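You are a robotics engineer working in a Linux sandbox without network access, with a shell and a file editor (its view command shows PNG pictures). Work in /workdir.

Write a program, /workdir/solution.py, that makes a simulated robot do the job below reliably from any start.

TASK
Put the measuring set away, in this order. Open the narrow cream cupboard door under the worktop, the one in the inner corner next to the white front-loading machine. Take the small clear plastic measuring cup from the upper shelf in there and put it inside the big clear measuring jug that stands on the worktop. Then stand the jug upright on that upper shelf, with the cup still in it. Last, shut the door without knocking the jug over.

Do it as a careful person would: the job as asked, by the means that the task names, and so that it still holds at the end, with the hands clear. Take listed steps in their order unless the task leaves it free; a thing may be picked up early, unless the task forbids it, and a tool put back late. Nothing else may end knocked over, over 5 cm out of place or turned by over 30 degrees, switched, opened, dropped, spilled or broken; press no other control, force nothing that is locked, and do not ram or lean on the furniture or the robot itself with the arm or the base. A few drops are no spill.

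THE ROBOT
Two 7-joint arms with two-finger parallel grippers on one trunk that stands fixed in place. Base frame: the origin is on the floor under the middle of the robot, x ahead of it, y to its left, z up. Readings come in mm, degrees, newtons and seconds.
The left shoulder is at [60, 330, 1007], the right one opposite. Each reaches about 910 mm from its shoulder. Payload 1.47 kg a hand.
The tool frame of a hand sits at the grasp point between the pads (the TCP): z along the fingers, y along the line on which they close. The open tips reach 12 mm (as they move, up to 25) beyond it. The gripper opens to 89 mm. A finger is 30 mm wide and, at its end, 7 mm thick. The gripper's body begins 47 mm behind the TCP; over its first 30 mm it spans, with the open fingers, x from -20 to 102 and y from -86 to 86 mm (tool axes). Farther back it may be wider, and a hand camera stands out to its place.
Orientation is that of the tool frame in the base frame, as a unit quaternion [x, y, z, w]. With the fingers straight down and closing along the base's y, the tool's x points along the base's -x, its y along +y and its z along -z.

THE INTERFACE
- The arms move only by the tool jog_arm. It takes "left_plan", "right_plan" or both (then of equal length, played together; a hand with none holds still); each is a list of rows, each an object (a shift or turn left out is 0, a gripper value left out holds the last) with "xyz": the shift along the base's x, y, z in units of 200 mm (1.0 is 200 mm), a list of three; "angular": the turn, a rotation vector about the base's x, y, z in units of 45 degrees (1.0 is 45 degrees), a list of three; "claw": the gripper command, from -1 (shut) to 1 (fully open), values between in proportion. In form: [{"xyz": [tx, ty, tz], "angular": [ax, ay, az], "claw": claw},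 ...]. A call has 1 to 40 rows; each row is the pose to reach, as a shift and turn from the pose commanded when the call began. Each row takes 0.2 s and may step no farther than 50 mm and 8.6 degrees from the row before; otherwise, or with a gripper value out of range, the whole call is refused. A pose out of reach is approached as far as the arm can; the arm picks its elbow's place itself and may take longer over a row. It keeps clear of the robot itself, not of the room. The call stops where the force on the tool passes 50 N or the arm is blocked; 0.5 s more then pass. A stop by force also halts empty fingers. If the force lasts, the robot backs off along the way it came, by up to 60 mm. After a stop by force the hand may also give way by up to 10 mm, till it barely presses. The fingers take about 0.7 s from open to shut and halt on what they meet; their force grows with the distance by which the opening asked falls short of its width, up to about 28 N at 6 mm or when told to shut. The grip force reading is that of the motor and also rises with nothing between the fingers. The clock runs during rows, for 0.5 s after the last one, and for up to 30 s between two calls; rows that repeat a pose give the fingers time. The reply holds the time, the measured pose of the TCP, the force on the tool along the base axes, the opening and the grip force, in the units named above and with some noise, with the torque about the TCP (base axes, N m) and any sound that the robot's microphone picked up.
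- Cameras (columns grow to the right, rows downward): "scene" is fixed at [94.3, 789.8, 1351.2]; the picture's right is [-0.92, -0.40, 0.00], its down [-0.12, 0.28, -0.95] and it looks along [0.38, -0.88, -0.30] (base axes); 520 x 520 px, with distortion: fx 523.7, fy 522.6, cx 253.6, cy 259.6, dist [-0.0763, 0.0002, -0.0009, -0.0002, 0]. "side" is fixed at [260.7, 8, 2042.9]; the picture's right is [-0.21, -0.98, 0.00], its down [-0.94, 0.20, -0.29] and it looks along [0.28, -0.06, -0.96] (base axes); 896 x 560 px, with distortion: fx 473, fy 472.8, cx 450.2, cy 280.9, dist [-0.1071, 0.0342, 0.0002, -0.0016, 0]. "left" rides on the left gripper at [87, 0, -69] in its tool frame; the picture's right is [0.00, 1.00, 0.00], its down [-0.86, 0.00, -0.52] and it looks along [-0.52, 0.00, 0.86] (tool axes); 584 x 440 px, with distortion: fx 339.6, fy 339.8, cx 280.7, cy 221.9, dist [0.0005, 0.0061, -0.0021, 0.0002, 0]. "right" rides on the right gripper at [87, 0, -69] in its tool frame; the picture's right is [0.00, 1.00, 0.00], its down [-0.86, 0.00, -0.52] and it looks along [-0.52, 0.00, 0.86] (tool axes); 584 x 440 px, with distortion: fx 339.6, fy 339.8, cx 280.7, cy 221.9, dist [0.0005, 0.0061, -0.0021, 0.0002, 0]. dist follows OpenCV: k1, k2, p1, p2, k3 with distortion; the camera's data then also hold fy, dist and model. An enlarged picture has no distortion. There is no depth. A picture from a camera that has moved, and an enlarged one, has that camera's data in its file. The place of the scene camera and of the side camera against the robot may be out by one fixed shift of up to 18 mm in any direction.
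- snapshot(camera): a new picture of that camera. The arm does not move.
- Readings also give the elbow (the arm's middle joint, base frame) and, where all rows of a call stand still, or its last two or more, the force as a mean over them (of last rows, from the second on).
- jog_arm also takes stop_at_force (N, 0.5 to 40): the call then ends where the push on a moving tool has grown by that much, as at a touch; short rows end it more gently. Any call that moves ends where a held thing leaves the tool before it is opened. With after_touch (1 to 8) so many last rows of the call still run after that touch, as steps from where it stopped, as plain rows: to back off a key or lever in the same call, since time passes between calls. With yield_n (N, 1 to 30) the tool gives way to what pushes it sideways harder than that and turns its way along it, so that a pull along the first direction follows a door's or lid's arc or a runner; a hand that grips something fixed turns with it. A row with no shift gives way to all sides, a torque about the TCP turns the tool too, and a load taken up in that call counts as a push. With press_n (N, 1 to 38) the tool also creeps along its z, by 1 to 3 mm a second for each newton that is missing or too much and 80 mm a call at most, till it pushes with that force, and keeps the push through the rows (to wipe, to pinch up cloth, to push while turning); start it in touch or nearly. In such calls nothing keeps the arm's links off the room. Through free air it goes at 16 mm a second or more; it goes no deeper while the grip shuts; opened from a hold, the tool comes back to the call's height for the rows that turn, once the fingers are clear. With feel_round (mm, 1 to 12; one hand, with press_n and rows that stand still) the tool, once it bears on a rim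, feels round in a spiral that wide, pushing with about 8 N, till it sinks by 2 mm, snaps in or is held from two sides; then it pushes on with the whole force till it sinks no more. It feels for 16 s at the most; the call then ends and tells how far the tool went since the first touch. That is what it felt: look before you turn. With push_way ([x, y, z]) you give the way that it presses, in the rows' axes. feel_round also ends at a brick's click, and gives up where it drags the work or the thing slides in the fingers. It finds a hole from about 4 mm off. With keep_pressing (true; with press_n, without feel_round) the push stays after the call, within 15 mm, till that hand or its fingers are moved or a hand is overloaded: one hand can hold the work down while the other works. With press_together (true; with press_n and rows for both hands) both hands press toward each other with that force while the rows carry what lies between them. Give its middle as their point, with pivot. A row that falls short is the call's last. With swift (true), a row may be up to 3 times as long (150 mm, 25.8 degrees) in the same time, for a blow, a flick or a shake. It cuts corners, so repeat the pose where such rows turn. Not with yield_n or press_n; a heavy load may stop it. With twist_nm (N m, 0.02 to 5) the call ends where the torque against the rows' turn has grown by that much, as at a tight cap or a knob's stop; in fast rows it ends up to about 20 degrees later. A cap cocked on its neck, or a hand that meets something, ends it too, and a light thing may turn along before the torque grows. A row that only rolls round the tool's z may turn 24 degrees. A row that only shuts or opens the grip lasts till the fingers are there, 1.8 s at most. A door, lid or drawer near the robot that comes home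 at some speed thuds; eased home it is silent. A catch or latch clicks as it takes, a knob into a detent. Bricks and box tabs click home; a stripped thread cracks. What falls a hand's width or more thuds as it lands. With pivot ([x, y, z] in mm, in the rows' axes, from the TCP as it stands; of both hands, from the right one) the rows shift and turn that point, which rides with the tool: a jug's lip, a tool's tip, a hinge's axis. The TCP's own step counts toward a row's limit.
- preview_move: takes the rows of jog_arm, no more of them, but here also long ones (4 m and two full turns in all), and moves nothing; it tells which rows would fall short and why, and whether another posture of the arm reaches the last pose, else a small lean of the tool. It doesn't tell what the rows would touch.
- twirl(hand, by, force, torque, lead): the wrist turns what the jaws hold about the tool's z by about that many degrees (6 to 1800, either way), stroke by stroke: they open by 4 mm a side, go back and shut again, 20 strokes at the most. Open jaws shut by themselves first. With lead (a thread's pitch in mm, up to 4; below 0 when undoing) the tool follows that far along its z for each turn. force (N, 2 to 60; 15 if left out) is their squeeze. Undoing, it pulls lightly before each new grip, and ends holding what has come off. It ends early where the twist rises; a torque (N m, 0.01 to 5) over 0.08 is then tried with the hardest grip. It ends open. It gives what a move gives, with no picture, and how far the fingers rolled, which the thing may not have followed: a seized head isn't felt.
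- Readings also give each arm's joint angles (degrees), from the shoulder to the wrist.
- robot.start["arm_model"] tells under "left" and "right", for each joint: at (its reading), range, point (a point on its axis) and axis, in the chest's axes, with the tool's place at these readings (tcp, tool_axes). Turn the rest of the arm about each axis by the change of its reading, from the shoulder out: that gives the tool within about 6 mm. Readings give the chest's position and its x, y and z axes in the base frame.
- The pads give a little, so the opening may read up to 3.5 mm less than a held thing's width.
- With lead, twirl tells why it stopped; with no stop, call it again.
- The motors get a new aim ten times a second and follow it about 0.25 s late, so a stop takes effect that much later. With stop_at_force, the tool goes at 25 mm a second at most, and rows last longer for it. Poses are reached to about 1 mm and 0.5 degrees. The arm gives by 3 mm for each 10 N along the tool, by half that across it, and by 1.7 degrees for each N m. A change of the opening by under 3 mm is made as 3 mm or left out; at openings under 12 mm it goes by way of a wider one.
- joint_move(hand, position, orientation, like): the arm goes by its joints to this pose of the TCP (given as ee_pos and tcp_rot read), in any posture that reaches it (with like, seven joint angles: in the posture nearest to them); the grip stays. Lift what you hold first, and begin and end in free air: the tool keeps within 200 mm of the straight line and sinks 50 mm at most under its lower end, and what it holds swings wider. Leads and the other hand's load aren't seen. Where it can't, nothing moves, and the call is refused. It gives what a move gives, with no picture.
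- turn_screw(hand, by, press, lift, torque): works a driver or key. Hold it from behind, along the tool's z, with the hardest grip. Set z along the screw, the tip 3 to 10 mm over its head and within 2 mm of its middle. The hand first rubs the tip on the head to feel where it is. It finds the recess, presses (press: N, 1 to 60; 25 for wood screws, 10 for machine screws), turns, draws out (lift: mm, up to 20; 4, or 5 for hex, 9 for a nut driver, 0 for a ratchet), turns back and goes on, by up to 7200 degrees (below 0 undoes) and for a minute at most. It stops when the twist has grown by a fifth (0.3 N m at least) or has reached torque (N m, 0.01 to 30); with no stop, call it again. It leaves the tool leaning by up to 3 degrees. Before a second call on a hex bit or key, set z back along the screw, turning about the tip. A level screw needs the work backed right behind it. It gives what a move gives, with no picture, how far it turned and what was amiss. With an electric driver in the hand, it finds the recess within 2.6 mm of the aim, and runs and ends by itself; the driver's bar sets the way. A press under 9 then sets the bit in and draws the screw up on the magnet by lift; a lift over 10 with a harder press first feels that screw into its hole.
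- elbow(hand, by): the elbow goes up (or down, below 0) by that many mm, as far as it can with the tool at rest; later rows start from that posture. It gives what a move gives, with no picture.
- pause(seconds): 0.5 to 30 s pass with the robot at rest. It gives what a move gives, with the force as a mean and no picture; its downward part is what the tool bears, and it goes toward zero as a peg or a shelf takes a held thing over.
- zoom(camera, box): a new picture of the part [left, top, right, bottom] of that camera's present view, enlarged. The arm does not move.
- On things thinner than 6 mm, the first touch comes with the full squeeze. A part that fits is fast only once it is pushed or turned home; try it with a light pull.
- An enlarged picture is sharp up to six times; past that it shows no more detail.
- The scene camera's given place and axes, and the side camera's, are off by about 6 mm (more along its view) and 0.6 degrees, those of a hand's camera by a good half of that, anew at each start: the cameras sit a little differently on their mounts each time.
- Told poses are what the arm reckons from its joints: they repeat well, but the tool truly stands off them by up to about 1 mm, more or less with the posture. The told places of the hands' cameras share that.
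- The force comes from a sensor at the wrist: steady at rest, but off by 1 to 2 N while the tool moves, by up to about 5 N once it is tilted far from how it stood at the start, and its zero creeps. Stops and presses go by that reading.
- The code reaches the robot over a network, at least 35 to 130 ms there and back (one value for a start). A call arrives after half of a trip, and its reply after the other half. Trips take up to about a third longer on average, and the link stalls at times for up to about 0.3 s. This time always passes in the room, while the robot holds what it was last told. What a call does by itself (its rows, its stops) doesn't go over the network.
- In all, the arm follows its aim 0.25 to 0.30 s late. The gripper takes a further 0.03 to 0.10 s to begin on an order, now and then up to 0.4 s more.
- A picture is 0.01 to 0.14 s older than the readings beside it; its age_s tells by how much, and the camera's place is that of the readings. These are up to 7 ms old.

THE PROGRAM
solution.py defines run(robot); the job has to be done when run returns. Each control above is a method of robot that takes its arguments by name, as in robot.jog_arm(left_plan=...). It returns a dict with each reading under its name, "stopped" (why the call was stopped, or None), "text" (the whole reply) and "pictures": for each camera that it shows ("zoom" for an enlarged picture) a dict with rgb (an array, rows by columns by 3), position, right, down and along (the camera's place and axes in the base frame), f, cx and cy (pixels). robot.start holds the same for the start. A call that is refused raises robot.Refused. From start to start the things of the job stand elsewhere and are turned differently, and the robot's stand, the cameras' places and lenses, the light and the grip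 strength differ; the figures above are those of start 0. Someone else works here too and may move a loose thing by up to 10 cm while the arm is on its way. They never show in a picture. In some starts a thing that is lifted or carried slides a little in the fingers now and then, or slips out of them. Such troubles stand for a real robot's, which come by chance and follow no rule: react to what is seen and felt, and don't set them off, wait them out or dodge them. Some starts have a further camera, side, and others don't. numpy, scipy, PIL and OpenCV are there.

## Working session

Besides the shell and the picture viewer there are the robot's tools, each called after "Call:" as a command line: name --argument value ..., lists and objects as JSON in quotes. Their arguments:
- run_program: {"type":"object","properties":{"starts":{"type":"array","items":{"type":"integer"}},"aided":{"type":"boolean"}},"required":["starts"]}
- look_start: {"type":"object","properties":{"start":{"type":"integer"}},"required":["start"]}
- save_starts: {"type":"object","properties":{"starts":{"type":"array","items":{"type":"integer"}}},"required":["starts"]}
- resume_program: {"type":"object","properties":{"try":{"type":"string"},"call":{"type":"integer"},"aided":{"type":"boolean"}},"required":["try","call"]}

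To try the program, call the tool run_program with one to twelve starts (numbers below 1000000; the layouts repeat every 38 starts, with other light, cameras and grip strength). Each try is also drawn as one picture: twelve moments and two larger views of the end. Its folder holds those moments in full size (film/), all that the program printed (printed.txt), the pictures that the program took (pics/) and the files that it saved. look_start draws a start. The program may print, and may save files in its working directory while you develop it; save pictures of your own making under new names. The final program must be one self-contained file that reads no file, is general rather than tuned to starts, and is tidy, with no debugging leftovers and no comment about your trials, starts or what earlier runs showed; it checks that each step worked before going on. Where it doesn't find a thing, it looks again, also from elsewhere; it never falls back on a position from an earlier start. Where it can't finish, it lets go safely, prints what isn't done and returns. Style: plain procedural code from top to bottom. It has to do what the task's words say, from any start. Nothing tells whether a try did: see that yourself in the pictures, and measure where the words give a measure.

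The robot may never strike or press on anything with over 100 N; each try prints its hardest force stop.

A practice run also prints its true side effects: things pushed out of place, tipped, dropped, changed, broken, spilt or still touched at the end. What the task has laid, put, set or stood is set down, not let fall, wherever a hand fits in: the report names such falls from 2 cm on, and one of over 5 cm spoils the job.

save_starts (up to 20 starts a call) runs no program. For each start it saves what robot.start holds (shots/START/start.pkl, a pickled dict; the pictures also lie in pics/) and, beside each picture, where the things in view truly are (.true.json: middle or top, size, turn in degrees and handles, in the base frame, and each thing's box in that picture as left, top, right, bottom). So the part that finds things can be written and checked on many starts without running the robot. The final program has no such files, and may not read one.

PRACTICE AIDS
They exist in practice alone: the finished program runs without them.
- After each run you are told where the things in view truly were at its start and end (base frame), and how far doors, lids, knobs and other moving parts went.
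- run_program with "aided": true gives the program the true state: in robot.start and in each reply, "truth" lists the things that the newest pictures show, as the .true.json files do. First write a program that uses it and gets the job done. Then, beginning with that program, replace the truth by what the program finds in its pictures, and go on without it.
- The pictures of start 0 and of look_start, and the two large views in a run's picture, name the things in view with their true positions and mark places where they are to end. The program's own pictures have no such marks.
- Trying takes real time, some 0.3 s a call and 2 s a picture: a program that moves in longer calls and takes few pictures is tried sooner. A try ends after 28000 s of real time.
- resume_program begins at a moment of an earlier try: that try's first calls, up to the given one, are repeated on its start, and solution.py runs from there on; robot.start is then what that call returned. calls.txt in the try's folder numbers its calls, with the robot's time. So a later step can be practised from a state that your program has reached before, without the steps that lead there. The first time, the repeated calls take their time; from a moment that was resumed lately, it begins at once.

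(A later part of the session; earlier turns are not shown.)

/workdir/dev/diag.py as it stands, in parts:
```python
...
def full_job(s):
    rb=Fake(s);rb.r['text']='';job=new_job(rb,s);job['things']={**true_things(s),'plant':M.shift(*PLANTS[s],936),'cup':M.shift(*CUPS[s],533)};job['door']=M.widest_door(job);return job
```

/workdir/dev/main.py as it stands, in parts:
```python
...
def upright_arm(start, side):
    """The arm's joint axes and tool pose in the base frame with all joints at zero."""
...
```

```bash
cd /workdir/dev; cat src/30_move.py src/40_see.py src/50_door.py src/60_ways.py
```

```text
# ---------------------------------------------------------------- moving

def joints_of(job, side):
    return np.array(job["reading"][side + "_joint angles"], float)


def gap_of(job, side):
    return job["reading"][side + "_finger_gap"]


def force_on(job, side):
    return job["base"][:3, :3] @ job["reading"][side + "_force"]


def tool_pose(job, side):
    pose = shift(*job["reading"][side + "_ee_pos"])
    pose[:3, :3] = Rotation.from_quat(job["reading"][side + "_tcp_rot"]).as_matrix()
    return job["base"] @ pose


def jog(job, side, poses, **stops):
    """One call of jog_arm through the poses; tells whether it ran to its end."""
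    moves, turns = difference(job["room"] @ tool_pose(job, side), job["room"] @ poses)
    rows = [{"xyz": (move / 200).tolist(), "angular": (turn / 45).tolist()} for move, turn in zip(moves, turns)]
    job["reading"] = job["robot"].jog_arm(**{side + "_plan": rows}, **stops)
    return job["reading"]["stopped"] is None


def glide(job, side, poses, speed=30.0, **stops):
    """Move through the poses at up to speed mm a row, easing in and out; tells whether it got to the end."""
    way = [tool_pose(job, side)]
    for pose in np.reshape(poses, (-1, 4, 4)):
        way.extend(between(way[-1], pose, 1.0, 0.2))
    rows, done = [], 0
    while done < len(way) - 1:
        done += int(min(speed, 3 + np.sqrt(20 * done), 2 + np.sqrt(12 * (len(way) - done))))
        rows.append(way[min(done, len(way) - 1)])
    return all(jog(job, side, part, **stops) for part in np.array_split(rows, (len(rows) + 39) // 40))


def set_gap(job, side, gap):
    job["reading"] = job["robot"].jog_arm(**{side + "_plan": [{"claw": float(2 * gap / WIDE_OPEN - 1)}]})
    return gap_of(job, side)


def set_elbow(job, side, posture):
    arm = job["arms"][side]
    for _ in range(3):
        now = joints_of(job, side)
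        rise = float(np.diff(elbow_height(arm, np.array([now, posture])))[0])
        if abs(rise) < 3 or np.abs(posture - now).max() < 2.5:
            return
        job["reading"] = job["robot"].elbow(hand=side, by=rise)


def settle_elbow(job, side, task, way):
    """Swing the elbow to where the way has the most room; tells whether that is enough."""
    amounts = np.linspace(-80, 80, 41)
    postures, eases = swing(job["arms"][side], np.tile(joints_of(job, side), (len(amounts), 1)), amounts)
    room = np.minimum(free_margins(job, side, postures, eases)[0].min(1),
                      task_margins(job, side, task, np.tile(way, (len(amounts), 1, 1, 1)), postures[:, -1]))
    best = np.argmax(np.minimum(room, AMPLE) - np.abs(amounts) / 10)
    if room[best] > LEAST - 2:
        set_elbow(job, side, postures[best, -1])
    return room[best] > LEAST - 2


def make_room(job, side):
    """Go straight out of a tight spot, the way that gains the most room."""
    directions = job["random"].normal(size=(120, 3))
    lengths = np.linspace(0, 140, 15)
    moves = directions.T[:, :, None] / np.linalg.norm(directions, axis=1)[:, None] * lengths
    ways = shift(*moves) @ tool_pose(job, side)
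    room = margins(job, side, *follow(job["arms"][side], joints_of(job, side), ways), gap_of(job, side), held_balls(job))
    lowest = np.minimum.accumulate(room, axis=1)
    merit = np.where(lowest > room[:, :1] - 1, np.minimum(room, 2 * AMPLE) - lengths / 6, -1e3)
    way, step = np.unravel_index(np.argmax(merit), merit.shape)
    if step and room[0, 0] < 1.5 * AMPLE:
        glide(job, side, ways[way, step], 20)


def drive(job, side, task, route):
    """Go along a planned route, checking on the way that the rest of it still has room."""
    arm = job["arms"][side]
    if job["held"] is None and abs(gap_of(job, side) - job["travel gap"]) > 4:
        set_gap(job, side, job["travel gap"])
    for posture, leg in zip(route["postures"], route["legs"]):
        set_elbow(job, side, posture)
        if free_margins(job, side, *follow(arm, joints_of(job, side), leg[None]))[0].min() < LEAST - 4:
            return False
        if not glide(job, side, leg, 38 if job["held"] is None else 28):
            return False
    move, turn = difference(tool_pose(job, side), route["way"][0])
    return np.linalg.norm(move) < 8 and np.linalg.norm(turn) < 3 and settle_elbow(job, side, task, route["way"])


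def still_held(job, side):
    return abs(gap_of(job, side) - job["held gap"]) < max(2.0, 0.3 * job["held gap"])


def reach_with(job, side, task):
    """Bring one hand to the beginning of one of the task's ways; that way, or None."""
    for _ in range(4 if task else 0):
        if job["held"] is not None and not still_held(job, side):
            return None
        job["travel gap"] = task["gap"] if job["held"] is None else job["held gap"]
        make_room(job, side)
        route = plan_route(job, side, task)
        if route is None:
            return None
        job["parked"].discard(side)
        if drive(job, side, task, route):
            return route["way"]
    return None


def parking_postures(job, dice, side):
    """Folded postures, turned to various sides, and how well each keeps out of the corner."""
    postures = np.hstack(spread(dice, (-100, 40), (-35, -20), (0, 0), (75, 90), (0, 0), (95, 115), (-130, 130)))
    places = forward(job["arms"][side], postures)[0][:, :2, 3]
    return postures, np.minimum(np.linalg.norm(places - [-100, -300], axis=1), 620) / 5 - np.abs(postures[:, 0]) / 10


def parking_task(job, dice, side):
    postures, liking = parking_postures(job, dice, side)
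    return make_task(forward(job["arms"][side], postures)[0][:, None], gap_of(job, side), liking=liking)


def park(job, side):
    if side not in job["parked"] and reach_with(job, side, options(job, side, parking_task, side)) is not None:
        job["parked"].add(side)


def options_alone(job, side, maker, *details):
    """The options that an arm has once the other one is parked."""
    other = SIDES[side == "left"]
    if other not in job["parked"]:
        postures, liking = parking_postures(job, job["random"].random((200, 7)), other)
        job = {**job, "reading": {**job["reading"], other + "_joint angles": postures[np.argmax(liking)]}}
    return options(job, side, maker, *details)


def reach(job, maker, *details):
    """Bring the hand that suits a task best to its beginning; the hand and the way, or two None."""
    ranked = []
    for side in SIDES:
        task = options_alone(job, side, maker, *details)
        if task:
            merit = (2 * np.minimum(task["room"], AMPLE) + task["liking"]).max() - 15 * (side in job["parked"])
            ranked.append((merit, side, task))
    for _, side, task in sorted(ranked, key=lambda entry: -entry[0]):
        park(job, SIDES[side == "left"])
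        way = reach_with(job, side, task)
        if way is not None:
            return side, way
    return None, None


# ---------------------------------------------------------------- pictures

def as_view(job, picture):
    """A picture without distortion, with its lens matrix and the camera's pose in the room."""
    lens = np.array([[picture["f"], 0, picture["cx"]], [0, picture.get("fy", picture["f"]), picture["cy"]], [0, 0, 1]])
    rgb = np.ascontiguousarray(picture["rgb"])
    if picture.get("dist") is not None:
        maps = cv2.initUndistortRectifyMap(lens, np.array(picture["dist"]), None, lens, rgb.shape[1::-1], cv2.CV_32FC1)
        rgb = cv2.remap(rgb, *maps, cv2.INTER_CUBIC, borderMode=cv2.BORDER_REPLICATE)
    pose = shift(*picture["position"])
    pose[:3, :3] = Rotation.from_matrix(np.transpose([picture[k] for k in ("right", "down", "along")])).as_matrix()
    return {"rgb": rgb, "lens": lens, "pose": job["base"] @ pose}


def project(view, points):
    """Pixels of points of the room; those behind the camera land far outside."""
    seen = (np.asarray(points, float) - view["pose"][:3, 3]) @ view["pose"][:3, :3] @ view["lens"].T
    return np.where(seen[..., 2:] > 5, seen[..., :2] / np.maximum(seen[..., 2:], 5), -1e4)


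def snapshot(job, camera):
    return as_view(job, job["robot"].snapshot(camera=camera)["pictures"][camera])


def zoom_on(job, side, centre, radius):
    """An enlarged picture, by a hand's camera, of a ball of the room; None if that is out of its view."""
    view = {**as_view(job, job["start"]["pictures"][side]), "pose": tool_pose(job, side) @ CAMERA}
    middle, size = project(view, centre), np.array(view["rgb"].shape[1::-1])
    if (middle < 0).any() or (middle > size).any():
        return None
    half = size * np.clip(radius * view["lens"][0, 0] / ((centre - view["pose"][:3, 3]) @ view["pose"][:3, 2]) / size[1],
                          1 / 12, 1 / 2)
    middle = np.clip(middle, half, size - half)
    box = np.concatenate([middle - half, middle + half]).round().astype(int).tolist()
    return as_view(job, job["robot"].zoom(camera=side, box=box)["pictures"]["zoom"])


def look_task(job, dice, target, distances, yaws, pitches, rolls=(-180, 180)):
    """Point the hand's camera at the target; the middles of the ranges are liked best."""
    distance, yaw, pitch, roll, aside, over = spread(dice, distances, yaws, pitches, rolls, (-8, 8), (0, 8))
    camera = (shift(*target) @ aim(yaw, pitch, roll + 90) @ shift(z=-distance) @ spin("y", aside) @ spin("x", -over))
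    return make_task(camera @ np.linalg.inv(CAMERA), WIDE_OPEN, liking=-20 * ((dice[:, :3] - 0.5) ** 2).sum(1))


def sample(image, pixels):
    """The image's values at these pixels, zero outside of it."""
    flat = np.reshape(pixels, (-1, 2)).astype(np.float32)
    padded = np.resize(flat, (len(flat) // 1000 + 1, 1000, 2))
    values = cv2.remap(image, padded, None, cv2.INTER_LINEAR).reshape(-1, *image.shape[2:])
    return values[:len(flat)].reshape(*np.shape(pixels)[:-1], *image.shape[2:])


def grid(xs, ys, z):
    return np.stack(np.broadcast_arrays(np.asarray(xs)[:, None], ys, z), -1).astype(float)


def find_plant(job, view):
    """Note where the pot plant stands, by the green of its leaves."""
    red, green, blue = cv2.blur(view["rgb"], (3, 3)).astype(float).transpose(2, 0, 1)
    leaves = ((green > red) & (green > 1.35 * blue + 5)).astype(np.float32)
    places = grid(np.arange(0, 640, 5), np.arange(-900, 300, 5), WORKTOP + 165)
    cover = cv2.GaussianBlur(sample(leaves, project(view, places)), (0, 0), 10)
    if cover.max() > 0.2:
        job["things"]["plant"] = shift(*places.reshape(-1, 3)[cover.argmax(), :2], WORKTOP)


# ---------------------------------------------------------------- the door

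def widest_door(job):
    """How far the door can open before it comes near the robot's trunk."""
    angles = np.arange(30, DOOR_WIDEST + 1)
    edge = apply(job["room"] @ spin("z", -angles), np.array([[0, -DOOR_WIDTH, 710], [DOOR_THICKNESS, -DOOR_WIDTH, 710]]))
    clear = np.minimum.accumulate(box_distance(edge.T, TRUNK).min(0)) > 12
    return float(angles[clear].max(initial=30))


def knob_task(job, dice, end):
    """Come up to the knob, draw the door to the angle end, and back off."""
    around, lean, skew = spread(dice, (-200, 200), (-42, 42), (-12, 12))
    door = np.concatenate([np.full(3, job["door"]), np.linspace(job["door"], end, 7), np.full(2, end)])
    back = np.array([66, 44, 22] + [0] * 7 + [18, 36]) + 14
    ways = spin("z", -door) @ shift(*KNOB) @ spin("x", around) @ aim(skew, lean) @ shift(z=-back)
    return make_task(ways, 56, 3, -(np.abs(lean) / 6 + np.abs(skew) / 3), door=door, busy=("door",))


def pushing_poses(door, face, radius, height, turn):
    """Poses of shut fingers that just touch the door's outer (face -1) or inner (face 1) side at these angles."""
    local = spin("z", door) @ turn
    tip = tip_reach(0)
    corners = apply(local, np.array([[x, y, z] for x in (-15, 15) for y in (-7, 7) for z in np.linspace(-45, 0, 10)]))
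    nearest = np.where(corners[..., 2] + height[..., None] < DOOR_TOP + 3, face * corners[..., 0], 1e3).min(-1)
    return (spin("z", -door) @ shift(DOOR_THICKNESS * (face > 0) - face * nearest, -radius, height) @ local
            @ shift(z=-tip))


def widen_task(job, dice, end):
    """Dip the fingers behind the top of the door, sweep it to the angle end, and lift them out."""
    yaw, follow_door, pitch, roll, radius = spread(dice, (-180, 180), (0, 1), (55, 90), (-180, 180), (270, 335))
    sweep = np.linspace(job["door"] - 5, end, 12)
    hand = np.concatenate([np.full(3, sweep[0]), sweep, np.full(4, end - 3)])
    door = np.maximum(np.maximum.accumulate(hand), job["door"])
    lift = np.array([90, 60, 30] + [0] * 13 + [30, 60, 90])
    turn = aim(yaw - follow_door * (hand - end), pitch, roll)
    ways = shift(z=lift) @ pushing_poses(hand, 1, radius, np.full(1, DOOR_TOP - 24), turn)
    return make_task(ways, 0, 3, pitch / 8, door=door, busy=("door",))


def shut_task(job, dice, end):
    """Dip the fingers before the door, push it to the angle end, and back off."""
    yaw, last_yaw, pitch, last_pitch, roll, radius, drop = spread(
        dice, (-90, 90), (-60, 60), (35, 90), (15, 50 if end < 10 else 90), (-180, 180), (200, 275), (40, 90))
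    part = np.concatenate([np.zeros(3), np.linspace(0, 1, 16), np.ones(2)])
    hand = job["door"] + 5 + part * (end - job["door"] - 5) + np.array([0] * 19 + [6, 12])
    door = np.minimum(np.minimum.accumulate(hand), job["door"])
    lift = np.array([90, 60, 30] + [0] * 18)
    turn = aim(yaw + part * (last_yaw - yaw), pitch + part * (last_pitch - pitch), roll)
    height = DOOR_TOP - 26 - part * (drop - 26) * (end < 10)
    ways = shift(z=lift) @ pushing_poses(hand, -1, radius, height, turn)
    liking = radius / 10 - np.abs(last_yaw) / 6 - np.abs(last_yaw - yaw) / 20
    return make_task(ways, 0, 18, liking, door=door, busy=("door",))


def crack_door(job):
    """Draw the door ajar by its knob."""
    side, way = reach(job, knob_task, AJAR)
    if side is None or not glide(job, side, way[:3]):
        return False
    glide(job, side, way[3], stop_at_force=10)
    gripped = abs(set_gap(job, side, 0) - KNOB_WIDTH) < 6
    if gripped:
        begin = tool_pose(job, side)
        glide(job, side, way[4:10] @ np.linalg.inv(way[3]) @ begin, 10)
        gripped = gap_of(job, side) > KNOB_WIDTH / 2
        job["door"] -= difference(begin, tool_pose(job, side))[1][2]
    set_gap(job, side, 56)
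    glide(job, side, tool_pose(job, side) @ shift(z=-36))
    return gripped


def widen_door(job):
    side, way = reach(job, widen_task, widest_door(job))
    if side is None:
        return False
    swept = glide(job, side, way[:4], 20) and glide(job, side, way[4:15], 14)
    job["door"] = widest_door(job)
    glide(job, side, way[15:])
    return swept


def push_door_shut(job):
    side, way = reach(job, shut_task, 0.0)
    if side is None:
        return False
    glide(job, side, way[:4], 20)
    glide(job, side, way[4:17], 16)
    glide(job, side, [way[17], way[18], shift(x=12) @ way[18]], 4, stop_at_force=10)
    print("HOME", tool_pose(job, side)[:3, 3] - way[18, :3, 3])
    job["door"] = 0.0
    glide(job, side, way[19:])
    return True


# ---------------------------------------------------------------- ways of handling the cup and the jug

def rim_grasp(around, heading, pitch):
    """The tool in the jug's frame, pinching the wall so many degrees from the handle; heading is 90 or -90."""
    sine, cosine = np.sin(np.radians(pitch)), np.cos(np.radians(pitch))
    depth = np.minimum(47 * sine - 20 * cosine - 5, 14)
    return (spin("z", around) @ shift(JUG_RIM - 3 - 3 * cosine, 0, JUG_HEIGHT - depth) @ spin("y", JUG_TAPER)
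            @ aim(heading, pitch))


def from_above(poses, height):
    return shift(z=np.linspace(height, 0, 4)) @ poses


def from_outside(dice, ways):
    """The ways, each led up to from the mouth of the cupboard."""
    before, aside, rise, turn = spread(dice[:, -4:], (20, 150), (-0.8, 0.8), (0, 0.5), (-35, 35))
    part = np.linspace(1, 0, LEAD_IN, endpoint=False)
    x, y, z = ways[:, :1, :3, 3].transpose(2, 0, 1)
    out = part * np.maximum(x + before, 10)
    lead = shift(x - out, y + aside * out, z + rise * out) @ spin("z", turn * out / 250) @ shift(-x, -y, -z) @ ways[:, :1]
    return np.concatenate([lead, ways], 1)


def jug_task(job, dice, grasps, liking):
    """Come down on the jug's rim in one of the grasps."""
    chosen = (dice[:, 0] * 0.9999 * len(grasps)).astype(int)
    ways = from_above(job["things"]["jug"] @ grasps[chosen, None], 80)
    return make_task(ways, JUG_GAP, 3, liking[chosen], busy=("jug",))


def cup_side_task(job, dice, cup):
    """Reach into the cupboard and put the fingers round the cup."""
    yaw, pitch, slope = spread(dice, (-35, 50), (12, 50), (5, 45))
    grips = shift(*cup[:3, 3]) @ shift(z=54) @ aim(yaw, pitch) @ shift(z=-3)
    back = np.linspace(85, 0, 4)
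    ways = aim(yaw, slope) @ shift(z=-back) @ np.linalg.inv(aim(yaw, slope)) @ grips
    return make_task(from_outside(dice, ways), CUP_GAP, LEAD_IN + 3, busy=("cup",))


def cup_top_task(job, dice):
    """Come down on the cup and take its top with the finger tips."""
    yaw, = spread(dice, (-200, 200))
    ways = from_above(job["things"]["cup"] @ shift(z=CUP_HEIGHT + 7) @ aim(yaw, 90), 70)
    return make_task(ways, CUP_GAP, 3, busy=("cup",))


def into_jug_task(job, dice):
    """Lower the fingers into the jug, best spread along its spout; on the way down the hand may lean."""
    yaw, toward, lean = spread(dice, (-200, 200), (-200, 200), (0, 25))
    leaning = spin("z", toward) @ spin("y", lean * [1, 0.7, 0.3, 0]) @ spin("z", -toward)
    ways = job["things"]["jug"] @ shift(z=JUG_HEIGHT + np.array([115, 65, 15, -35])) @ leaning @ aim(yaw, 90)
    return make_task(ways, 54, 3, -12 * np.abs(np.cos(np.radians(yaw))) - lean / 4, busy=("jug",))


def hook_task(job, dice, grasp, goal):
    """Dip the handle of the held jug into the cup, draw the cup to the goal and lift the handle out."""
    yaw, last_yaw, tilt, last_tilt = spread(dice, (-45, 55), (-30, 55), (5, 22), (5, 22))
    cup = job["things"]["cup"][:3, 3]
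    part = np.concatenate([np.zeros(3), np.linspace(0, 1, 8), np.ones(3)])
    short = np.array([55, 3, 5, 7] + [14] * 7 + [0] * 3)
    height = np.array([88, 88, 58] + [30] * 9 + [60, 90])
    tilts = (tilt + part * (last_tilt - tilt)) * (height - 30) / 60
    jugs = (shift(*(cup + part[:, None] * (goal - cup)).T) @ spin("z", yaw + part * (last_yaw - yaw))
            @ shift(-short, 0, height) @ spin("y", -tilts) @ shift(-HANDLE[-1, 0], 0, -HANDLE[-1, 1]))
    return make_task(from_outside(dice, jugs @ grasp), 10, LEAD_IN + 3, -(np.abs(last_yaw - yaw) + tilt + last_tilt) / 10,
                     load_balls("jug", grasp, 15), busy=("cup", "jug"))


def shelf_task(job, dice, grasp):
    """Carry the held jug into the cupboard and lower it on the shelf."""
    x, y, yaw = spread(dice, (128, 240), (-260, -110), (-35, 55))
    jugs = shift(x, y, SHELF) @ spin("z", yaw - heading_of(grasp[:, 2]))
    return make_task(from_outside(dice, from_above(jugs @ grasp, 42)), JUG_GAP, LEAD_IN + 3,
                     np.minimum(x, 190) / 4 - np.abs(y + 185) / 10, load_balls("jug", grasp, 15), busy=("jug", "cup"))


def worktop_task(job, dice):
    """Lower the held thing on the worktop, handy for the working arm; a jug with its handle turned away."""
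    name, grasp = job["held"]
    x, y, yaw = spread(dice, (75, 260), (-720, 60), (-200, 200))
    away = np.hstack([x, y]) - job["arms"][job["worker"]]["points"][0, :2]
    liking = -np.abs(np.linalg.norm(away, axis=1) - 520) / 5 - np.abs(x[:, 0] - 130) / 10
    if name == "jug":
        liking += 25 * np.cos(np.radians(yaw[:, 0] - heading_of(away.T)))
    for other, pose in job["things"].items():
        liking -= np.maximum(POSTS[other][0][1] + 150 - np.linalg.norm(np.hstack([x, y]) - pose[:2, 3], axis=1), 0) / 2
    ways = from_above(shift(x, y, WORKTOP) @ spin("z", yaw) @ grasp, 75)
    return make_task(ways, CUP_GAP, 3, liking, load_balls(name, grasp, 15), busy=(name,))
```

```bash
cd /workdir/dev; cat src/70_steps.py harness.py sim.py diag.py t6.py t7.py t8.py cups.py data.py; cat ../solution.py
```

```text
# ---------------------------------------------------------------- handling

def pick(job, side, name, task):
    """Grip a thing and lift it; tells whether it is in the hand."""
    way = reach_with(job, side, task)
    if way is None or not glide(job, side, way[:-3]):
        return False
    planned = job["things"][name]
    seen = look_again(job, side, name)
    if not seen or np.linalg.norm(difference(planned, job["things"][name])[0]) > 15:
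        glide(job, side, way[-4::-1])
        return False
    grasp = np.linalg.inv(planned) @ way[-1]
    last = job["things"][name] @ np.linalg.inv(planned) @ way[-4:]
    if glide(job, side, last[:2]) and glide(job, side, last[2:], stop_at_force=6):
        job["held gap"] = set_gap(job, side, 0)
        if HELD_GAPS[name][0] < job["held gap"] < HELD_GAPS[name][1]:
            job["held"] = name, grasp
            del job["things"][name]
            glide(job, side, shift(z=12) @ last[::-1], 12)
            return still_held(job, side) and glide(job, side, way[-4::-1], 20) and still_held(job, side)
    set_gap(job, side, task["gap"])
    glide(job, side, way[-4::-1])
    return False


def put(job, side, task):
    """Set the held thing down and draw the hand back; tells whether that was done."""
    way = reach_with(job, side, task)
    if way is None or not glide(job, side, way[:-1], 20) or not still_held(job, side):
        return False
    glide(job, side, shift(z=-6) @ way[-1], 2, stop_at_force=3)
    name, grasp = job["held"]
    job["things"][name], job["held"] = way[-1] @ np.linalg.inv(grasp), None
    set_gap(job, side, min(task["gap"], job["held gap"] + 30))
    glide(job, side, way[-2::-1], 20)
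    return True


def restage_jug(job):
    """Move the jug to where the working arm can do more with it."""
    around, heading, pitch = (part.ravel() for part in np.meshgrid(
        np.r_[-110:-49:10, 50:111:10], (-90, 90), np.arange(30, 91, 10), indexing="ij"))
    for side in sorted(SIDES, key=lambda s: s != job["worker"]):
        task = options_alone(job, side, jug_task, rim_grasp(around, heading, pitch), pitch / 3)
        if task:
            park(job, SIDES[side == "left"])
            return pick(job, side, "jug", task) and put(job, side, options(job, side, worktop_task))
    return False


def merit_of(task):
    return (2 * np.minimum(task["room"], AMPLE) + task["liking"]).max() if task else -1e3


def choose_worker(job):
    """The arm that reaches the shelf best does the handling; note where it best takes a cup."""
    spots = [(side, shift(x, y, SHELF)) for side in SIDES for x in (105, 150) for y in (-230, -170)]
    merits = [merit_of(options_alone(job, side, cup_side_task, spot)) + spot[0, 3] / 10 for side, spot in spots]
    job["worker"], job["handy spot"] = spots[np.argmax(merits)]


def draw_cup_near(job):
    """Hook the cup with the jug's handle, draw it to where the fingers get round it, and put the jug back."""
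    side, goal = job["worker"], job["handy spot"][:3, 3]
    for pitch in (36, 30, 25):
        grasps = rim_grasp(np.array([-95, 95]), np.array([90, -90]), pitch)
        merits = np.array([merit_of(options_alone(job, side, hook_task, grasp, goal)) for grasp in grasps])
        print("hook", pitch, merits)
        if merits.max() > 3 * LEAST:
            break
    if merits.max() < 0:
        return False
    task = options_alone(job, side, jug_task, grasps[merits > 0], merits[merits > 0])
    if not task:
        return restage_jug(job)
    park(job, SIDES[side == "left"])
    if not pick(job, side, "jug", task):
        return False
    way = reach_with(job, side, options(job, side, hook_task, job["held"][1], goal))
    if way is not None and glide(job, side, way[:LEAD_IN + 1], 20):
        look_again(job, side, "cup")
        glide(job, side, way[LEAD_IN + 1], 10)
        look_again(job, side, "cup")
        glide(job, side, way[LEAD_IN + 2:LEAD_IN + 4], stop_at_force=3)
        glide(job, side, way[LEAD_IN + 4:-3], 8)
        look_again(job, side, "cup")
        glide(job, side, way[-3:], 8)
        job["things"]["cup"] = shift(*goal)
        look_again(job, side, "cup")
    return put(job, side, options(job, side, worktop_task))


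def fetch_cup(job):
    """Take the cup from the shelf and stand it on the worktop."""
    side = job["worker"]
    for _ in range(5):
        task = options_alone(job, side, cup_side_task, job["things"]["cup"])
        print("direct", merit_of(task))
        if not task:
            draw_cup_near(job)
            continue
        park(job, SIDES[side == "left"])
        if pick(job, side, "cup", task) and put(job, side, options(job, side, worktop_task)):
            return True
    return False


def nest_cup(job):
    """Take the cup by its top and lower it into the jug."""
    side = job["worker"]
    for _ in range(4):
        if not options(job, side, into_jug_task):
            restage_jug(job)
        elif pick(job, side, "cup", options(job, side, cup_top_task)):
            if put(job, side, options(job, side, into_jug_task)):
                del job["things"]["cup"]
                return True
    return False


def shelve_jug(job):
    """Stand the jug on the upper shelf."""
    side = job["worker"]
    for _ in range(4):
        around, heading, pitch = (part.ravel() for part in np.meshgrid(
            np.r_[-105:-49:5, 50:106:5], (-90, 90), (32, 42), indexing="ij"))
        merits = np.zeros(len(around))
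        for kind in set(zip(heading, pitch)):
            task = options(job, side, shelf_task, rim_grasp(-kind[0], *kind))
            merits[(heading == kind[0]) & (pitch == kind[1])] = merit_of(task) + kind[1] / 2
        print("shelf", np.unique(merits))
        good = merits > 0
        task = good.any() and options(job, side, jug_task, rim_grasp(around, heading, pitch)[good], merits[good])
        if not task:
            restage_jug(job)
        elif pick(job, side, "jug", task) and put(job, side, options(job, side, shelf_task, job["held"][1])):
            return True
    return False


"""Development only: logs calls and views, gives the truth."""
import os
os.environ['OMP_NUM_THREADS']='1'
import pickle,time,numpy as np,vis,sim
import main as M
np.set_printoptions(precision=1,suppress=True,linewidth=200)
class Log:
    def __init__(s,robot): s.robot=robot;s.start=robot.start;s.Refused=robot.Refused;s.T={};s.note(robot.start);s.job=None;s.n=0
    def note(s,r):
        t=r.get('truth') or []
        if isinstance(t,dict): t=t.get('things') or sum((v if isinstance(v,list) else v.get('things',[]) for v in t.values() if isinstance(v,(list,dict))),[])
        for x in t: s.T[x['name']]=x
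    def __getattr__(s,name):
        f=getattr(s.robot,name)
        def g(**kw):
            r=f(**kw);s.n+=1;s.note(r);j=s.job
            h=kw.get('hand') or ('left' if 'left_plan' in kw else 'right' if 'right_plan' in kw else None)
            rest={k:(len(v) if k.endswith('plan') else v) for k,v in kw.items()}
            if h and j:
                k={**j,'reading':r}
                print(f'  [{s.n}] {name}',rest,'t',r['clock'],'p',M.tool_pose(k,h)[:3,3],'F',M.force_on(k,h),'gap',M.gap_of(k,h),'STOP '+str(r['stopped']) if r.get('stopped') else '',[l for l in r['text'].split('\n') if 'sound' in l.lower() or 'heard' in l.lower()] or '')
            else: print(f'  [{s.n}] {name}',rest)
            return r
        return g
def layout_of(st):
    best=None
    for s in range(38):
        o=pickle.load(open(f'/workdir/shots/{s}/start.pkl','rb'))
        d=np.abs(o['pictures']['left']['rgb'][::8,::8].astype(float)/o['pictures']['left']['rgb'].mean((0,1))-st['pictures']['left']['rgb'][::8,::8]/st['pictures']['left']['rgb'].mean((0,1))).mean()
        if best is None or d<best[0]: best=(d,s)
    return best[1]
def begin(robot,s=None):
    rb=Log(robot)
    if s is None:
        j=rb.T.get('measuring jug')
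        s=min(range(38),key=lambda k:np.linalg.norm(np.subtract(vis.truth(k)['measuring jug']['centre'],j['centre']))) if j else layout_of(robot.start)
    job=sim.new_job(rb,s);rb.job=job;job['things']=sim.true_things(s);job['layout']=s
    print('layout',s,{k:v[:2,3] for k,v in job['things'].items()})
    pr=getattr(M.plan_route,'orig',M.plan_route)
    def plan(job,side,task):
        t=time.time();r=pr(job,side,task);print('   route',side,len(task['room']),r and (round(r['least']),round(r['score'])),round(time.time()-t,1));return r
    plan.orig=pr;M.plan_route=plan
    return job
def true_cup(job):
    c=job['robot'].T.get('egg water measure')
    return None if c is None else np.linalg.inv(sim.room_of(job['layout']))@M.shift(*c['centre'][:2],c['foot_top_z'][0])
def keep(job,name,view):
    if view is not None:
        n=job['robot'].n
        pickle.dump({**view,'truth':dict(job['robot'].T),'layout':job['layout'],'room':job['room'],'reading':{k:v for k,v in job['reading'].items() if k!='pictures'}},open(f'v{n:03d}_{name}.pkl','wb'))
"""Kinematic stand-in for offline plan tests."""
import pickle,time,numpy as np,vis
import main as M
from scipy.spatial.transform import Rotation as Rot
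def room_of(s):
    O,R=vis.kframe(s);X=np.eye(4);X[:3,:3]=R;X[:3,3]=O;return X
def new_job(robot,s):
    st=pickle.load(open(f'/workdir/shots/{s%38}/start.pkl','rb'))
    job={'robot':robot,'start':st,'reading':robot.start,'random':np.random.default_rng(s),'door':0.0,'things':{},'unseen':[],'held':None,'held gap':0,'travel gap':89,'parked':set()}
    M.set_room(job,room_of(s));return job
class Fake:
    class Refused(Exception): pass
    def __init__(s,n):
        s.start=pickle.load(open(f'/workdir/shots/{n}/start.pkl','rb'));s.arms={h:M.upright_arm(s.start,h) for h in M.SIDES};s.r=dict(s.start);s.width=0;s.calls=0
    def put(s,h,q):
        X=M.forward(s.arms[h],q[None])[0][0];s.r[h+'_joint angles']=q.tolist();s.r[h+'_ee_pos']=X[:3,3].tolist();s.r[h+'_tcp_rot']=Rot.from_matrix(X[:3,:3]).as_quat().tolist()
    def jog_arm(s,**kw):
        s.r=r=dict(s.r);s.calls+=1;r['stopped']=None
        for h in s.arms:
            if h+'_plan' not in kw: continue
            rows=kw[h+'_plan'];p=np.array(r[h+'_ee_pos']);T=Rot.from_quat(r[h+'_tcp_rot']).as_matrix()
            X=M.shift(*np.array([p+200*np.array(x.get('xyz',[0,0,0])) for x in [{}]+rows]).T);X[:,:3,:3]=[Rot.from_rotvec(45.*np.array(x.get('angular',[0,0,0])),degrees=True).as_matrix()@T for x in [{}]+rows]
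            a,b=M.difference(X[:-1],X[1:]);assert len(rows)<=40 and np.linalg.norm(a,axis=1).max()<=50 and np.linalg.norm(b,axis=1).max()<=8.6
            s.put(h,M.follow(s.arms[h],np.array(r[h+'_joint angles']),X[None])[0][0,-1]);r['clock']=round(r['clock']+.2*len(rows)+.6,1)
            if 'claw' in rows[-1]: r[h+'_finger_gap']=max(s.width,(rows[-1]['claw']+1)*44.5)
        return r
    def elbow(s,hand,by):
        s.r=dict(s.r);a=s.arms[hand];q=np.array(s.r[hand+'_joint angles']);A=np.linspace(-120,120,241);s.calls+=1
        Q=M.swing(a,np.tile(q,(241,1)),A)[0][:,-1];s.put(hand,Q[np.argmin(np.abs(M.elbow_height(a,Q)-M.elbow_height(a,q[None])-by))]);s.r['clock']+=1.1;return s.r

def true_things(s,T=None):
    T=T or vis.truth(s);B=np.linalg.inv(room_of(s));out={}
    if 'measuring jug' in T:
        j=T['measuring jug'];c=np.array(j['centre'],float);h=np.array(j['handles'][0],float)
        out['jug']=B@M.shift(c[0],c[1],936)@M.spin('z',np.degrees(np.arctan2(*(h-c)[1::-1])))@M.shift(x=-14)
    if 'potted thyme' in T: out['plant']=B@M.shift(*T['potted thyme']['centre'][:2],936)
    return out
from sim import *
import inspect,re
src=inspect.getsource(M.margins).replace('def margins','def parts').replace('least = np.min([','least = np.array([').replace('0.08)], 0)','0.08)])').replace('return least.reshape(postures.shape[:2])','return least.reshape((7,)+postures.shape[:2]),room.reshape(postures.shape[:2]+(-1,))')
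exec(src,M.__dict__)
NAMES='room trunk other self1 self2 limit ease'.split()
def why(job,side,maker,*details,n=4):
    L=M.LEAST;M.LEAST=-500
    task=M.options_alone(job,side,maker,*details);M.LEAST=L
    if not task: print('none');return
    other=M.SIDES[side=='left'];P,l=M.parking_postures(job,job['random'].random((200,7)),other)
    job={**job,'reading':{**job['reading'],other+'_joint angles':P[np.argmax(l)]}}
    o=np.argsort(-task['room'])[:n]
    post,e=M.follow(job['arms'][side],task['begins'][o],task['ways'][o])
    p,room=M.parts(job,side,post,e,task['gap'],task['load'],task['door'],task['busy'])
    for i,k in enumerate(o):
        X=task['ways'][k,task['key']]
        print(side,round(task['room'][k]),' '.join(f'{NAMES[j]}={p[j,i].min():.0f}@{p[j,i].argmin()}' for j in range(7)),'ball',room[i].min(0).argmin(),'p',np.round(X[:3,3]).tolist(),'z',np.round(X[:3,2],2).tolist(),np.round(post[i,task['key']]).astype(int).tolist())
from cups import *
def full_job(s):
    rb=Fake(s);rb.r['text']='';job=new_job(rb,s);job['things']={**true_things(s),'plant':M.shift(*PLANTS[s],936),'cup':M.shift(*CUPS[s],533)};job['door']=M.widest_door(job);return job
from sim import *
from cups import *
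import sys,io,contextlib
np.set_printoptions(precision=0,suppress=True,linewidth=200)
pr=M.plan_route
def plan(job,side,task):
    t=time.time();r=pr(job,side,task);print('r',side[0],r and round(r['least']));return r
M.plan_route=plan
M.look_again=lambda job,side,name:True
pk=M.pick
def pick(job,side,name,task):
    job['robot'].width={'cup':42,'jug':8}[name];print('PICK',name);return pk(job,side,name,task)
M.pick=pick
for s in [int(a) for a in sys.argv[1:]]:
    rb=Fake(s);rb.r['text']='';job=new_job(rb,s);job['things']={**true_things(s),'plant':M.shift(*PLANTS[s],936),'cup':M.shift(*CUPS[s],533)};t=time.time()
    job['door']=M.widest_door(job);o=io.StringIO()
    with contextlib.redirect_stdout(o):
        try: M.choose_worker(job);ok=M.fetch_cup(job) and M.nest_cup(job) and M.shelve_jug(job)
        except KeyError as e: ok=repr(e)
    print(s,ok,job['worker'],job['handy spot'][:2,3],rb.r['clock'],round(time.time()-t),o.getvalue().replace('\n','|').replace('r r ','').replace('PICK ','')[:330],flush=True)
"""collect failing route problems"""
from diag import *
import sys,io,contextlib,copy
pr=M.plan_route
class Done(Exception):pass
def plan(job,side,task):
    r=pr(job,side,task)
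    if r is None or r['least']<12:
        pickle.dump(({k:v for k,v in job.items() if k not in('robot','start')},side,task),open(f'/tmp/prob{s}.pkl','wb'));raise Done
    return r
M.plan_route=plan
M.look_again=lambda job,side,name:True
pk=M.pick
def pick(job,side,name,task):
    job['robot'].width={'cup':42,'jug':8}[name];return pk(job,side,name,task)
M.pick=pick
for s in [int(a) for a in sys.argv[1:]]:
    job=full_job(s)
    try:
        with contextlib.redirect_stdout(io.StringIO()): M.choose_worker(job);ok=M.fetch_cup(job) and M.nest_cup(job) and M.shelve_jug(job)
    except Done:
        j,side,task=pickle.load(open(f'/tmp/prob{s}.pkl','rb'));q=M.joints_of(j,side);far=np.abs(task['begins']-q)@M.STRIDES
        print(s,np.round(M.tool_pose(j,side)[:3,3]),np.round(q),len(far),round(task['room'].max()))
        for i in np.argsort(far)[[0,len(far)//4]]: print('    ',np.round(task['ways'][i,0,:3,3]),np.round(task['begins'][i]),round(task['room'][i]))
from diag import *
import sys,glob
np.set_printoptions(precision=0,suppress=True,linewidth=200)
fm=M.free_margins;tr=M.try_routes;S={}
def f(job,side,p,e): S['p'],S['e']=p,e;return fm(job,side,p,e)
def g(job,side,task,c,sh):
    r=tr(job,side,task,c,sh);S['i']=r[0].argmax();S['least']=r[1][S['i']];S['goal']=task['begins'][c[S['i']]];return r
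M.free_margins=f;M.try_routes=g
for fn in sorted(glob.glob('/tmp/prob*.pkl')):
    job,side,task=pickle.load(open(fn,'rb'))
    r=M.plan_route(job,side,task);i=S['i'];p,e=S['p'][i:i+1],S['e'][i:i+1]
    c,room=M.parts(job,side,p,e,job['travel gap'],M.held_balls(job))
    print(fn[9:-4],side,job['held'] and job['held'][0],len(task['room']),round(task['room'].max()),'least',round(S['least']),'free',round(fm(job,side,p,e)[0].min()),' '.join(f'{NAMES[j]}={c[j,0].min():.0f}@{c[j,0].argmin()}' for j in range(7)),'ball',room[0].min(0).argmin())
    print('      ',p[0,0],p[0,-1],S['goal'])
CUPS={0: (211, -133), 1: (211, -175), 2: (296, -218), 3: (255, -108), 4: (148, -123), 5: (296, -106), 6: (315, -308), 7: (293, -89), 8: (293, -308), 9: (349, -306), 10: (379, -219), 11: (119, -50), 12: (328, -281), 13: (293, -120), 14: (340, -244), 15: (209, -319), 16: (337, -127), 17: (222, -315), 18: (351, -224), 19: (388, -310), 20: (200, -194), 21: (97, -105), 22: (194, -205), 23: (308, -306), 24: (110, -163), 25: (265, -124), 26: (163, -87), 27: (331, -130), 28: (242, -124), 29: (100, -252), 30: (244, -260), 31: (291, -166), 32: (281, -328), 33: (152, -153), 34: (139, -171), 35: (291, -100), 36: (210, -84), 37: (166, -278)}
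PLANTS={0: (194, -436), 1: (420, -425), 2: (300, -490), 3: (300, -600), 4: (300, -470), 5: (295, -510), 6: (420, -425), 7: (290, -355), 8: (215, -430), 9: (300, -635), 10: (295, -255), 11: (230, -445), 12: (305, -575), 13: (285, -485), 14: (305, -570), 15: (290, -315), 16: (280, -470), 17: (440, -440), 18: (315, -575), 19: (300, -495), 20: (300, -275), 21: (300, -540), 22: (285, -325), 23: (300, -485), 24: (285, -510), 25: (285, -305), 26: (290, -300), 27: (305, -490), 28: (295, -540), 29: (290, -495), 30: (290, -585), 31: (300, -605), 32: (485, -435), 33: (295, -485), 34: (460, -435), 35: (295, -470), 36: (295, -500), 37: (295, -510)}
from sim import *
import glob,cv2,mont
def views(name,runs='*'):
    for f in sorted(glob.glob(f'/workdir/runs/{runs}/v*_{name}.pkl')):
        v=pickle.load(open(f,'rb'));v['file']=f;yield v
def true_jug(v): return true_things(v['layout'],v['truth'])['jug']
def true_cup(v):
    c=v['truth']['egg water measure'];return np.linalg.inv(room_of(v['layout']))@M.shift(*c['centre'][:2],c['foot_top_z'][0])
def plane(v,X,a,b,ra,rb,fix,res=0.3,g=10):
    A=np.arange(ra[0],ra[1],res);B=np.arange(rb[1],rb[0],-res);P=np.full((len(B),len(A),3),float(fix));P[...,a]=A[None];P[...,b]=B[:,None]
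    im=M.sample(v['rgb'],M.project(v,P@X[:3,:3].T+X[:3,3]))[:,:,::-1].copy();o=im.copy()
    for k in range(-1000,1000,g):
        x=int((k-ra[0])/res);y=int((rb[1]-k)/res);c=(255,0,0) if k%(5*g)==0 else (255,255,0)
        cv2.line(o,(x,0),(x,9999),c,1);cv2.line(o,(0,y),(9999,y),c,1)
    im=cv2.addWeighted(im,.85,o,.15,0)
    for k in range(-1000,1000,5*g):
        cv2.putText(im,str(k),(int((k-ra[0])/res),12),0,.45,(0,0,255),1);cv2.putText(im,str(k),(0,int((rb[1]-k)/res)),0,.45,(0,0,255),1)
    return im
import sys;sys.path.insert(0,'/workdir/dev')
from harness import *
def run(robot):
    job=begin(robot);job['unseen']=[((-30,-800,900),(600,150,1170))]
    side,way=M.reach(job,M.look_task,(220,-260,1030),(650,800),(-30,50),(35,50),(-30,30))
    job['unseen']=[]
    if side:
        v=M.snapshot(job,side);keep(job,'survey',v);M.find_plant(job,v);print('PLANT',job['things'].get('plant',np.eye(4))[:2,3])
        keep(job,'jugfar',M.zoom_on(job,side,job['things']['jug'][:3,3]+[0,0,72],140))
    g=M.glide
    def glide(job,side,poses,*a,**k):
        if k.get('stop_at_force') and job['door']==0: keep(job,'knob',M.snapshot(job,side))
        return g(job,side,poses,*a,**k)
    M.glide=glide
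    print('crack',M.crack_door(job),job['door'])
    M.glide=g
    act=[h for h in M.SIDES if h not in job['parked']][0]
    keep(job,'ajar',M.snapshot(job,act))
    print('widen',M.widen_door(job),job['door'])
    side,way=M.reach(job,M.look_task,(200,-185,560),(480,620),(-5,22),(28,42))
    if side:
        keep(job,'shelf',M.snapshot(job,side));keep(job,'shelfzoom',M.zoom_on(job,side,np.array([200,-185,570.]),190))
        c=true_cup(job)
        if c is not None: keep(job,'cupfar',M.zoom_on(job,side,c[:3,3]+[0,0,38],70))
        print('CUP',job['layout'],None if c is None else c[:3,3],'door',job['robot'].T['corner cupboard door']['now'])
    print('shut',M.push_door_shut(job))
    act=[h for h in M.SIDES if h not in job['parked']][0]
    keep(job,'shut',M.snapshot(job,act))
    print(' '*3000)
```

```bash
cd /workdir/dev; export OMP_NUM_THREADS=1; python -c "
from diag import *
for s in (0,1,13):
    j=full_job(s)
    for h in M.SIDES: print(j['arms'][h]['range'].tolist())
a=M.upright_arm(j['start'],'left');print(np.round(a['points']),np.round(a['axes'],2),np.round(a['tool']))
"; ls /tmp/prob*; time python t8.py
```

```text
[[-175.0, -116.0, -175.0, -3.0, -175.0, -95.0, -175.0], [175.0, 118.0, 175.0, 181.0, 175.0, 178.0, 175.0]]
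[[-175.0, -116.0, -175.0, -3.0, -175.0, -95.0, -175.0], [175.0, 118.0, 175.0, 181.0, 175.0, 178.0, 175.0]]
[[-175.0, -116.0, -175.0, -3.0, -175.0, -95.0, -175.0], [175.0, 118.0, 175.0, 181.0, 175.0, 178.0, 175.0]]
[[-175.0, -116.0, -175.0, -3.0, -175.0, -95.0, -175.0], [175.0, 118.0, 175.0, 181.0, 175.0, 178.0, 175.0]]
[[-175.0, -116.0, -175.0, -3.0, -175.0, -95.0, -175.0], [175.0, 118.0, 175.0, 181.0, 175.0, 178.0, 175.0]]
[[-175.0, -116.0, -175.0, -3.0, -175.0, -95.0, -175.0], [175.0, 118.0, 175.0, 181.0, 175.0, 178.0, 175.0]]
[[  60.  330. 1007.]
 [  60.  330. 1007.]
 [  60.  330. 1300.]
 [ 113.  330. 1300.]
 [  35.  330. 1643.]
 [  35.  330. 1643.]
 [ -41.  330. 1740.]] [[ 0.  0. -1.]
 [ 0.  1. -0.]
 [-0. -0. -1.]
 [-0.  1.  0.]
 [-0.  0. -1.]
 [ 0.  1.  0.]
 [-0. -0. -1.]] [[-1.000e+00 -0.000e+00  0.000e+00 -4.100e+01]
 [ 0.000e+00 -1.000e+00  0.000e+00  3.300e+02]
 [ 0.000e+00  0.000e+00  1.000e+00  1.889e+03]
 [ 0.000e+00  0.000e+00  0.000e+00  1.000e+00]]
/tmp/prob0.pkl
/tmp/prob10.pkl
/tmp/prob11.pkl
/tmp/prob13.pkl
/tmp/prob15.pkl
/tmp/prob30.pkl
/tmp/prob32.pkl
/tmp/prob36.pkl
/tmp/prob5.pkl
/tmp/prob6.pkl
0 right None 609 46 least 17 free 40 room=45@61 trunk=47@53 other=192@41 self1=233@13 self2=94@10 limit=40@62 ease=78@62 ball 51
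       [  70.  -33.  -24.   89.  -15.  121. -139.] [  83.   68.  -35.  114. -136.   45. -158.] [  88.   72.  -40.  113. -135.   41. -153.]
10 right jug 590 27 least -28 free 46 room=46@62 trunk=166@53 other=178@38 self1=280@47 self2=148@5 limit=79@56 ease=90@62 ball 58
       [ 41. -13. -19. 116. -63.  83.  96.] [ 49.  45.  -7. 109. -74.  57. 143.] [-71. -98. 111. 111.  48.  37.  69.]
11 right jug 1074 30 least 11 free 11 room=27@18 trunk=27@18 other=221@5 self1=95@28 self2=153@17 limit=63@30 ease=61@27 ball 60
       [-75. -87. 120. 132.  28.  -3.  74.] [ 18. -50. -46. 135. -76.  47.  51.] [  59.  -90.  -44.  135. -105.   96.   51.]
13 left jug 446 22 least -23 free -23 room=30@33 trunk=-23@54 other=159@62 self1=75@36 self2=164@62 limit=24@36 ease=2@62 ball 61
       [-34.  20.  25.  81.  46.  68. -79.] [-79. -82. 137. 148.  75. -13.  55.] [ 22.  58.  10. 139.  68. -82.  19.]
15 right jug 578 27 least -24 free 47 room=47@62 trunk=156@54 other=178@38 self1=235@34 self2=151@15 limit=60@62 ease=77@62 ball 56
       [ 16. -20. -13. 123. -65.  69.  88.] [  27.   41.    9.  118. -132.   45.  151.] [-98. -69. 139. 123.  33. -32.  35.]
30 right None 227 21 least -151 free -87 room=75@48 trunk=88@50 other=170@36 self1=219@16 self2=87@13 limit=-87@62 ease=85@0 ball 43
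       [  58.  -29.  -11.   82.   -7.  127. -135.] [  51.   59.   -2.  101.  -88.   74. -200.] [  81.   68.  -36.  103.  -61.   49. -207.]
32 right jug 9 16 least 4 free 4 room=14@62 trunk=6@51 other=111@39 self1=215@11 self2=128@26 limit=60@67 ease=70@0 ball 32
       [ 73. -62. -56. 135. -95.  41.  61.] [106.  94. -69. 102.  19.  72. 111.] [-73. -99. 108. 102.  25.  74. 107.]
36 right jug 721 40 least -16 free 51 room=51@0 trunk=174@61 other=197@39 self1=293@50 self2=162@34 limit=80@62 ease=79@0 ball 56
       [ 39.   6. -18.  97. -54.  60.  79.] [  53.   44.  -12.  108. -100.   47.  144.] [-79. -85. 115. 115.  15.   2.  76.]
5 right jug 104 18 least 10 free 10 room=10@50 trunk=14@41 other=124@36 self1=292@67 self2=148@4 limit=30@41 ease=49@4 ball 32
       [ 22.  39. -51.  61.  83.  84. -89.] [109. 104. -71. 111.  44.  30.  69.] [109. 105. -71. 111.  47.  31.  68.]
6 right jug 22 15 least 12 free 12 room=12@50 trunk=24@46 other=154@46 self1=82@29 self2=83@20 limit=43@62 ease=70@21 ball 32
       [-38.  -4.  34. 108. -60.  95. 114.] [-78. -98. 114. 113.  21.  46. 107.] [-78. -99. 114. 113.  23.  47. 105.]
real	0m58.581s
user	0m55.988s
sys	0m2.509s
```

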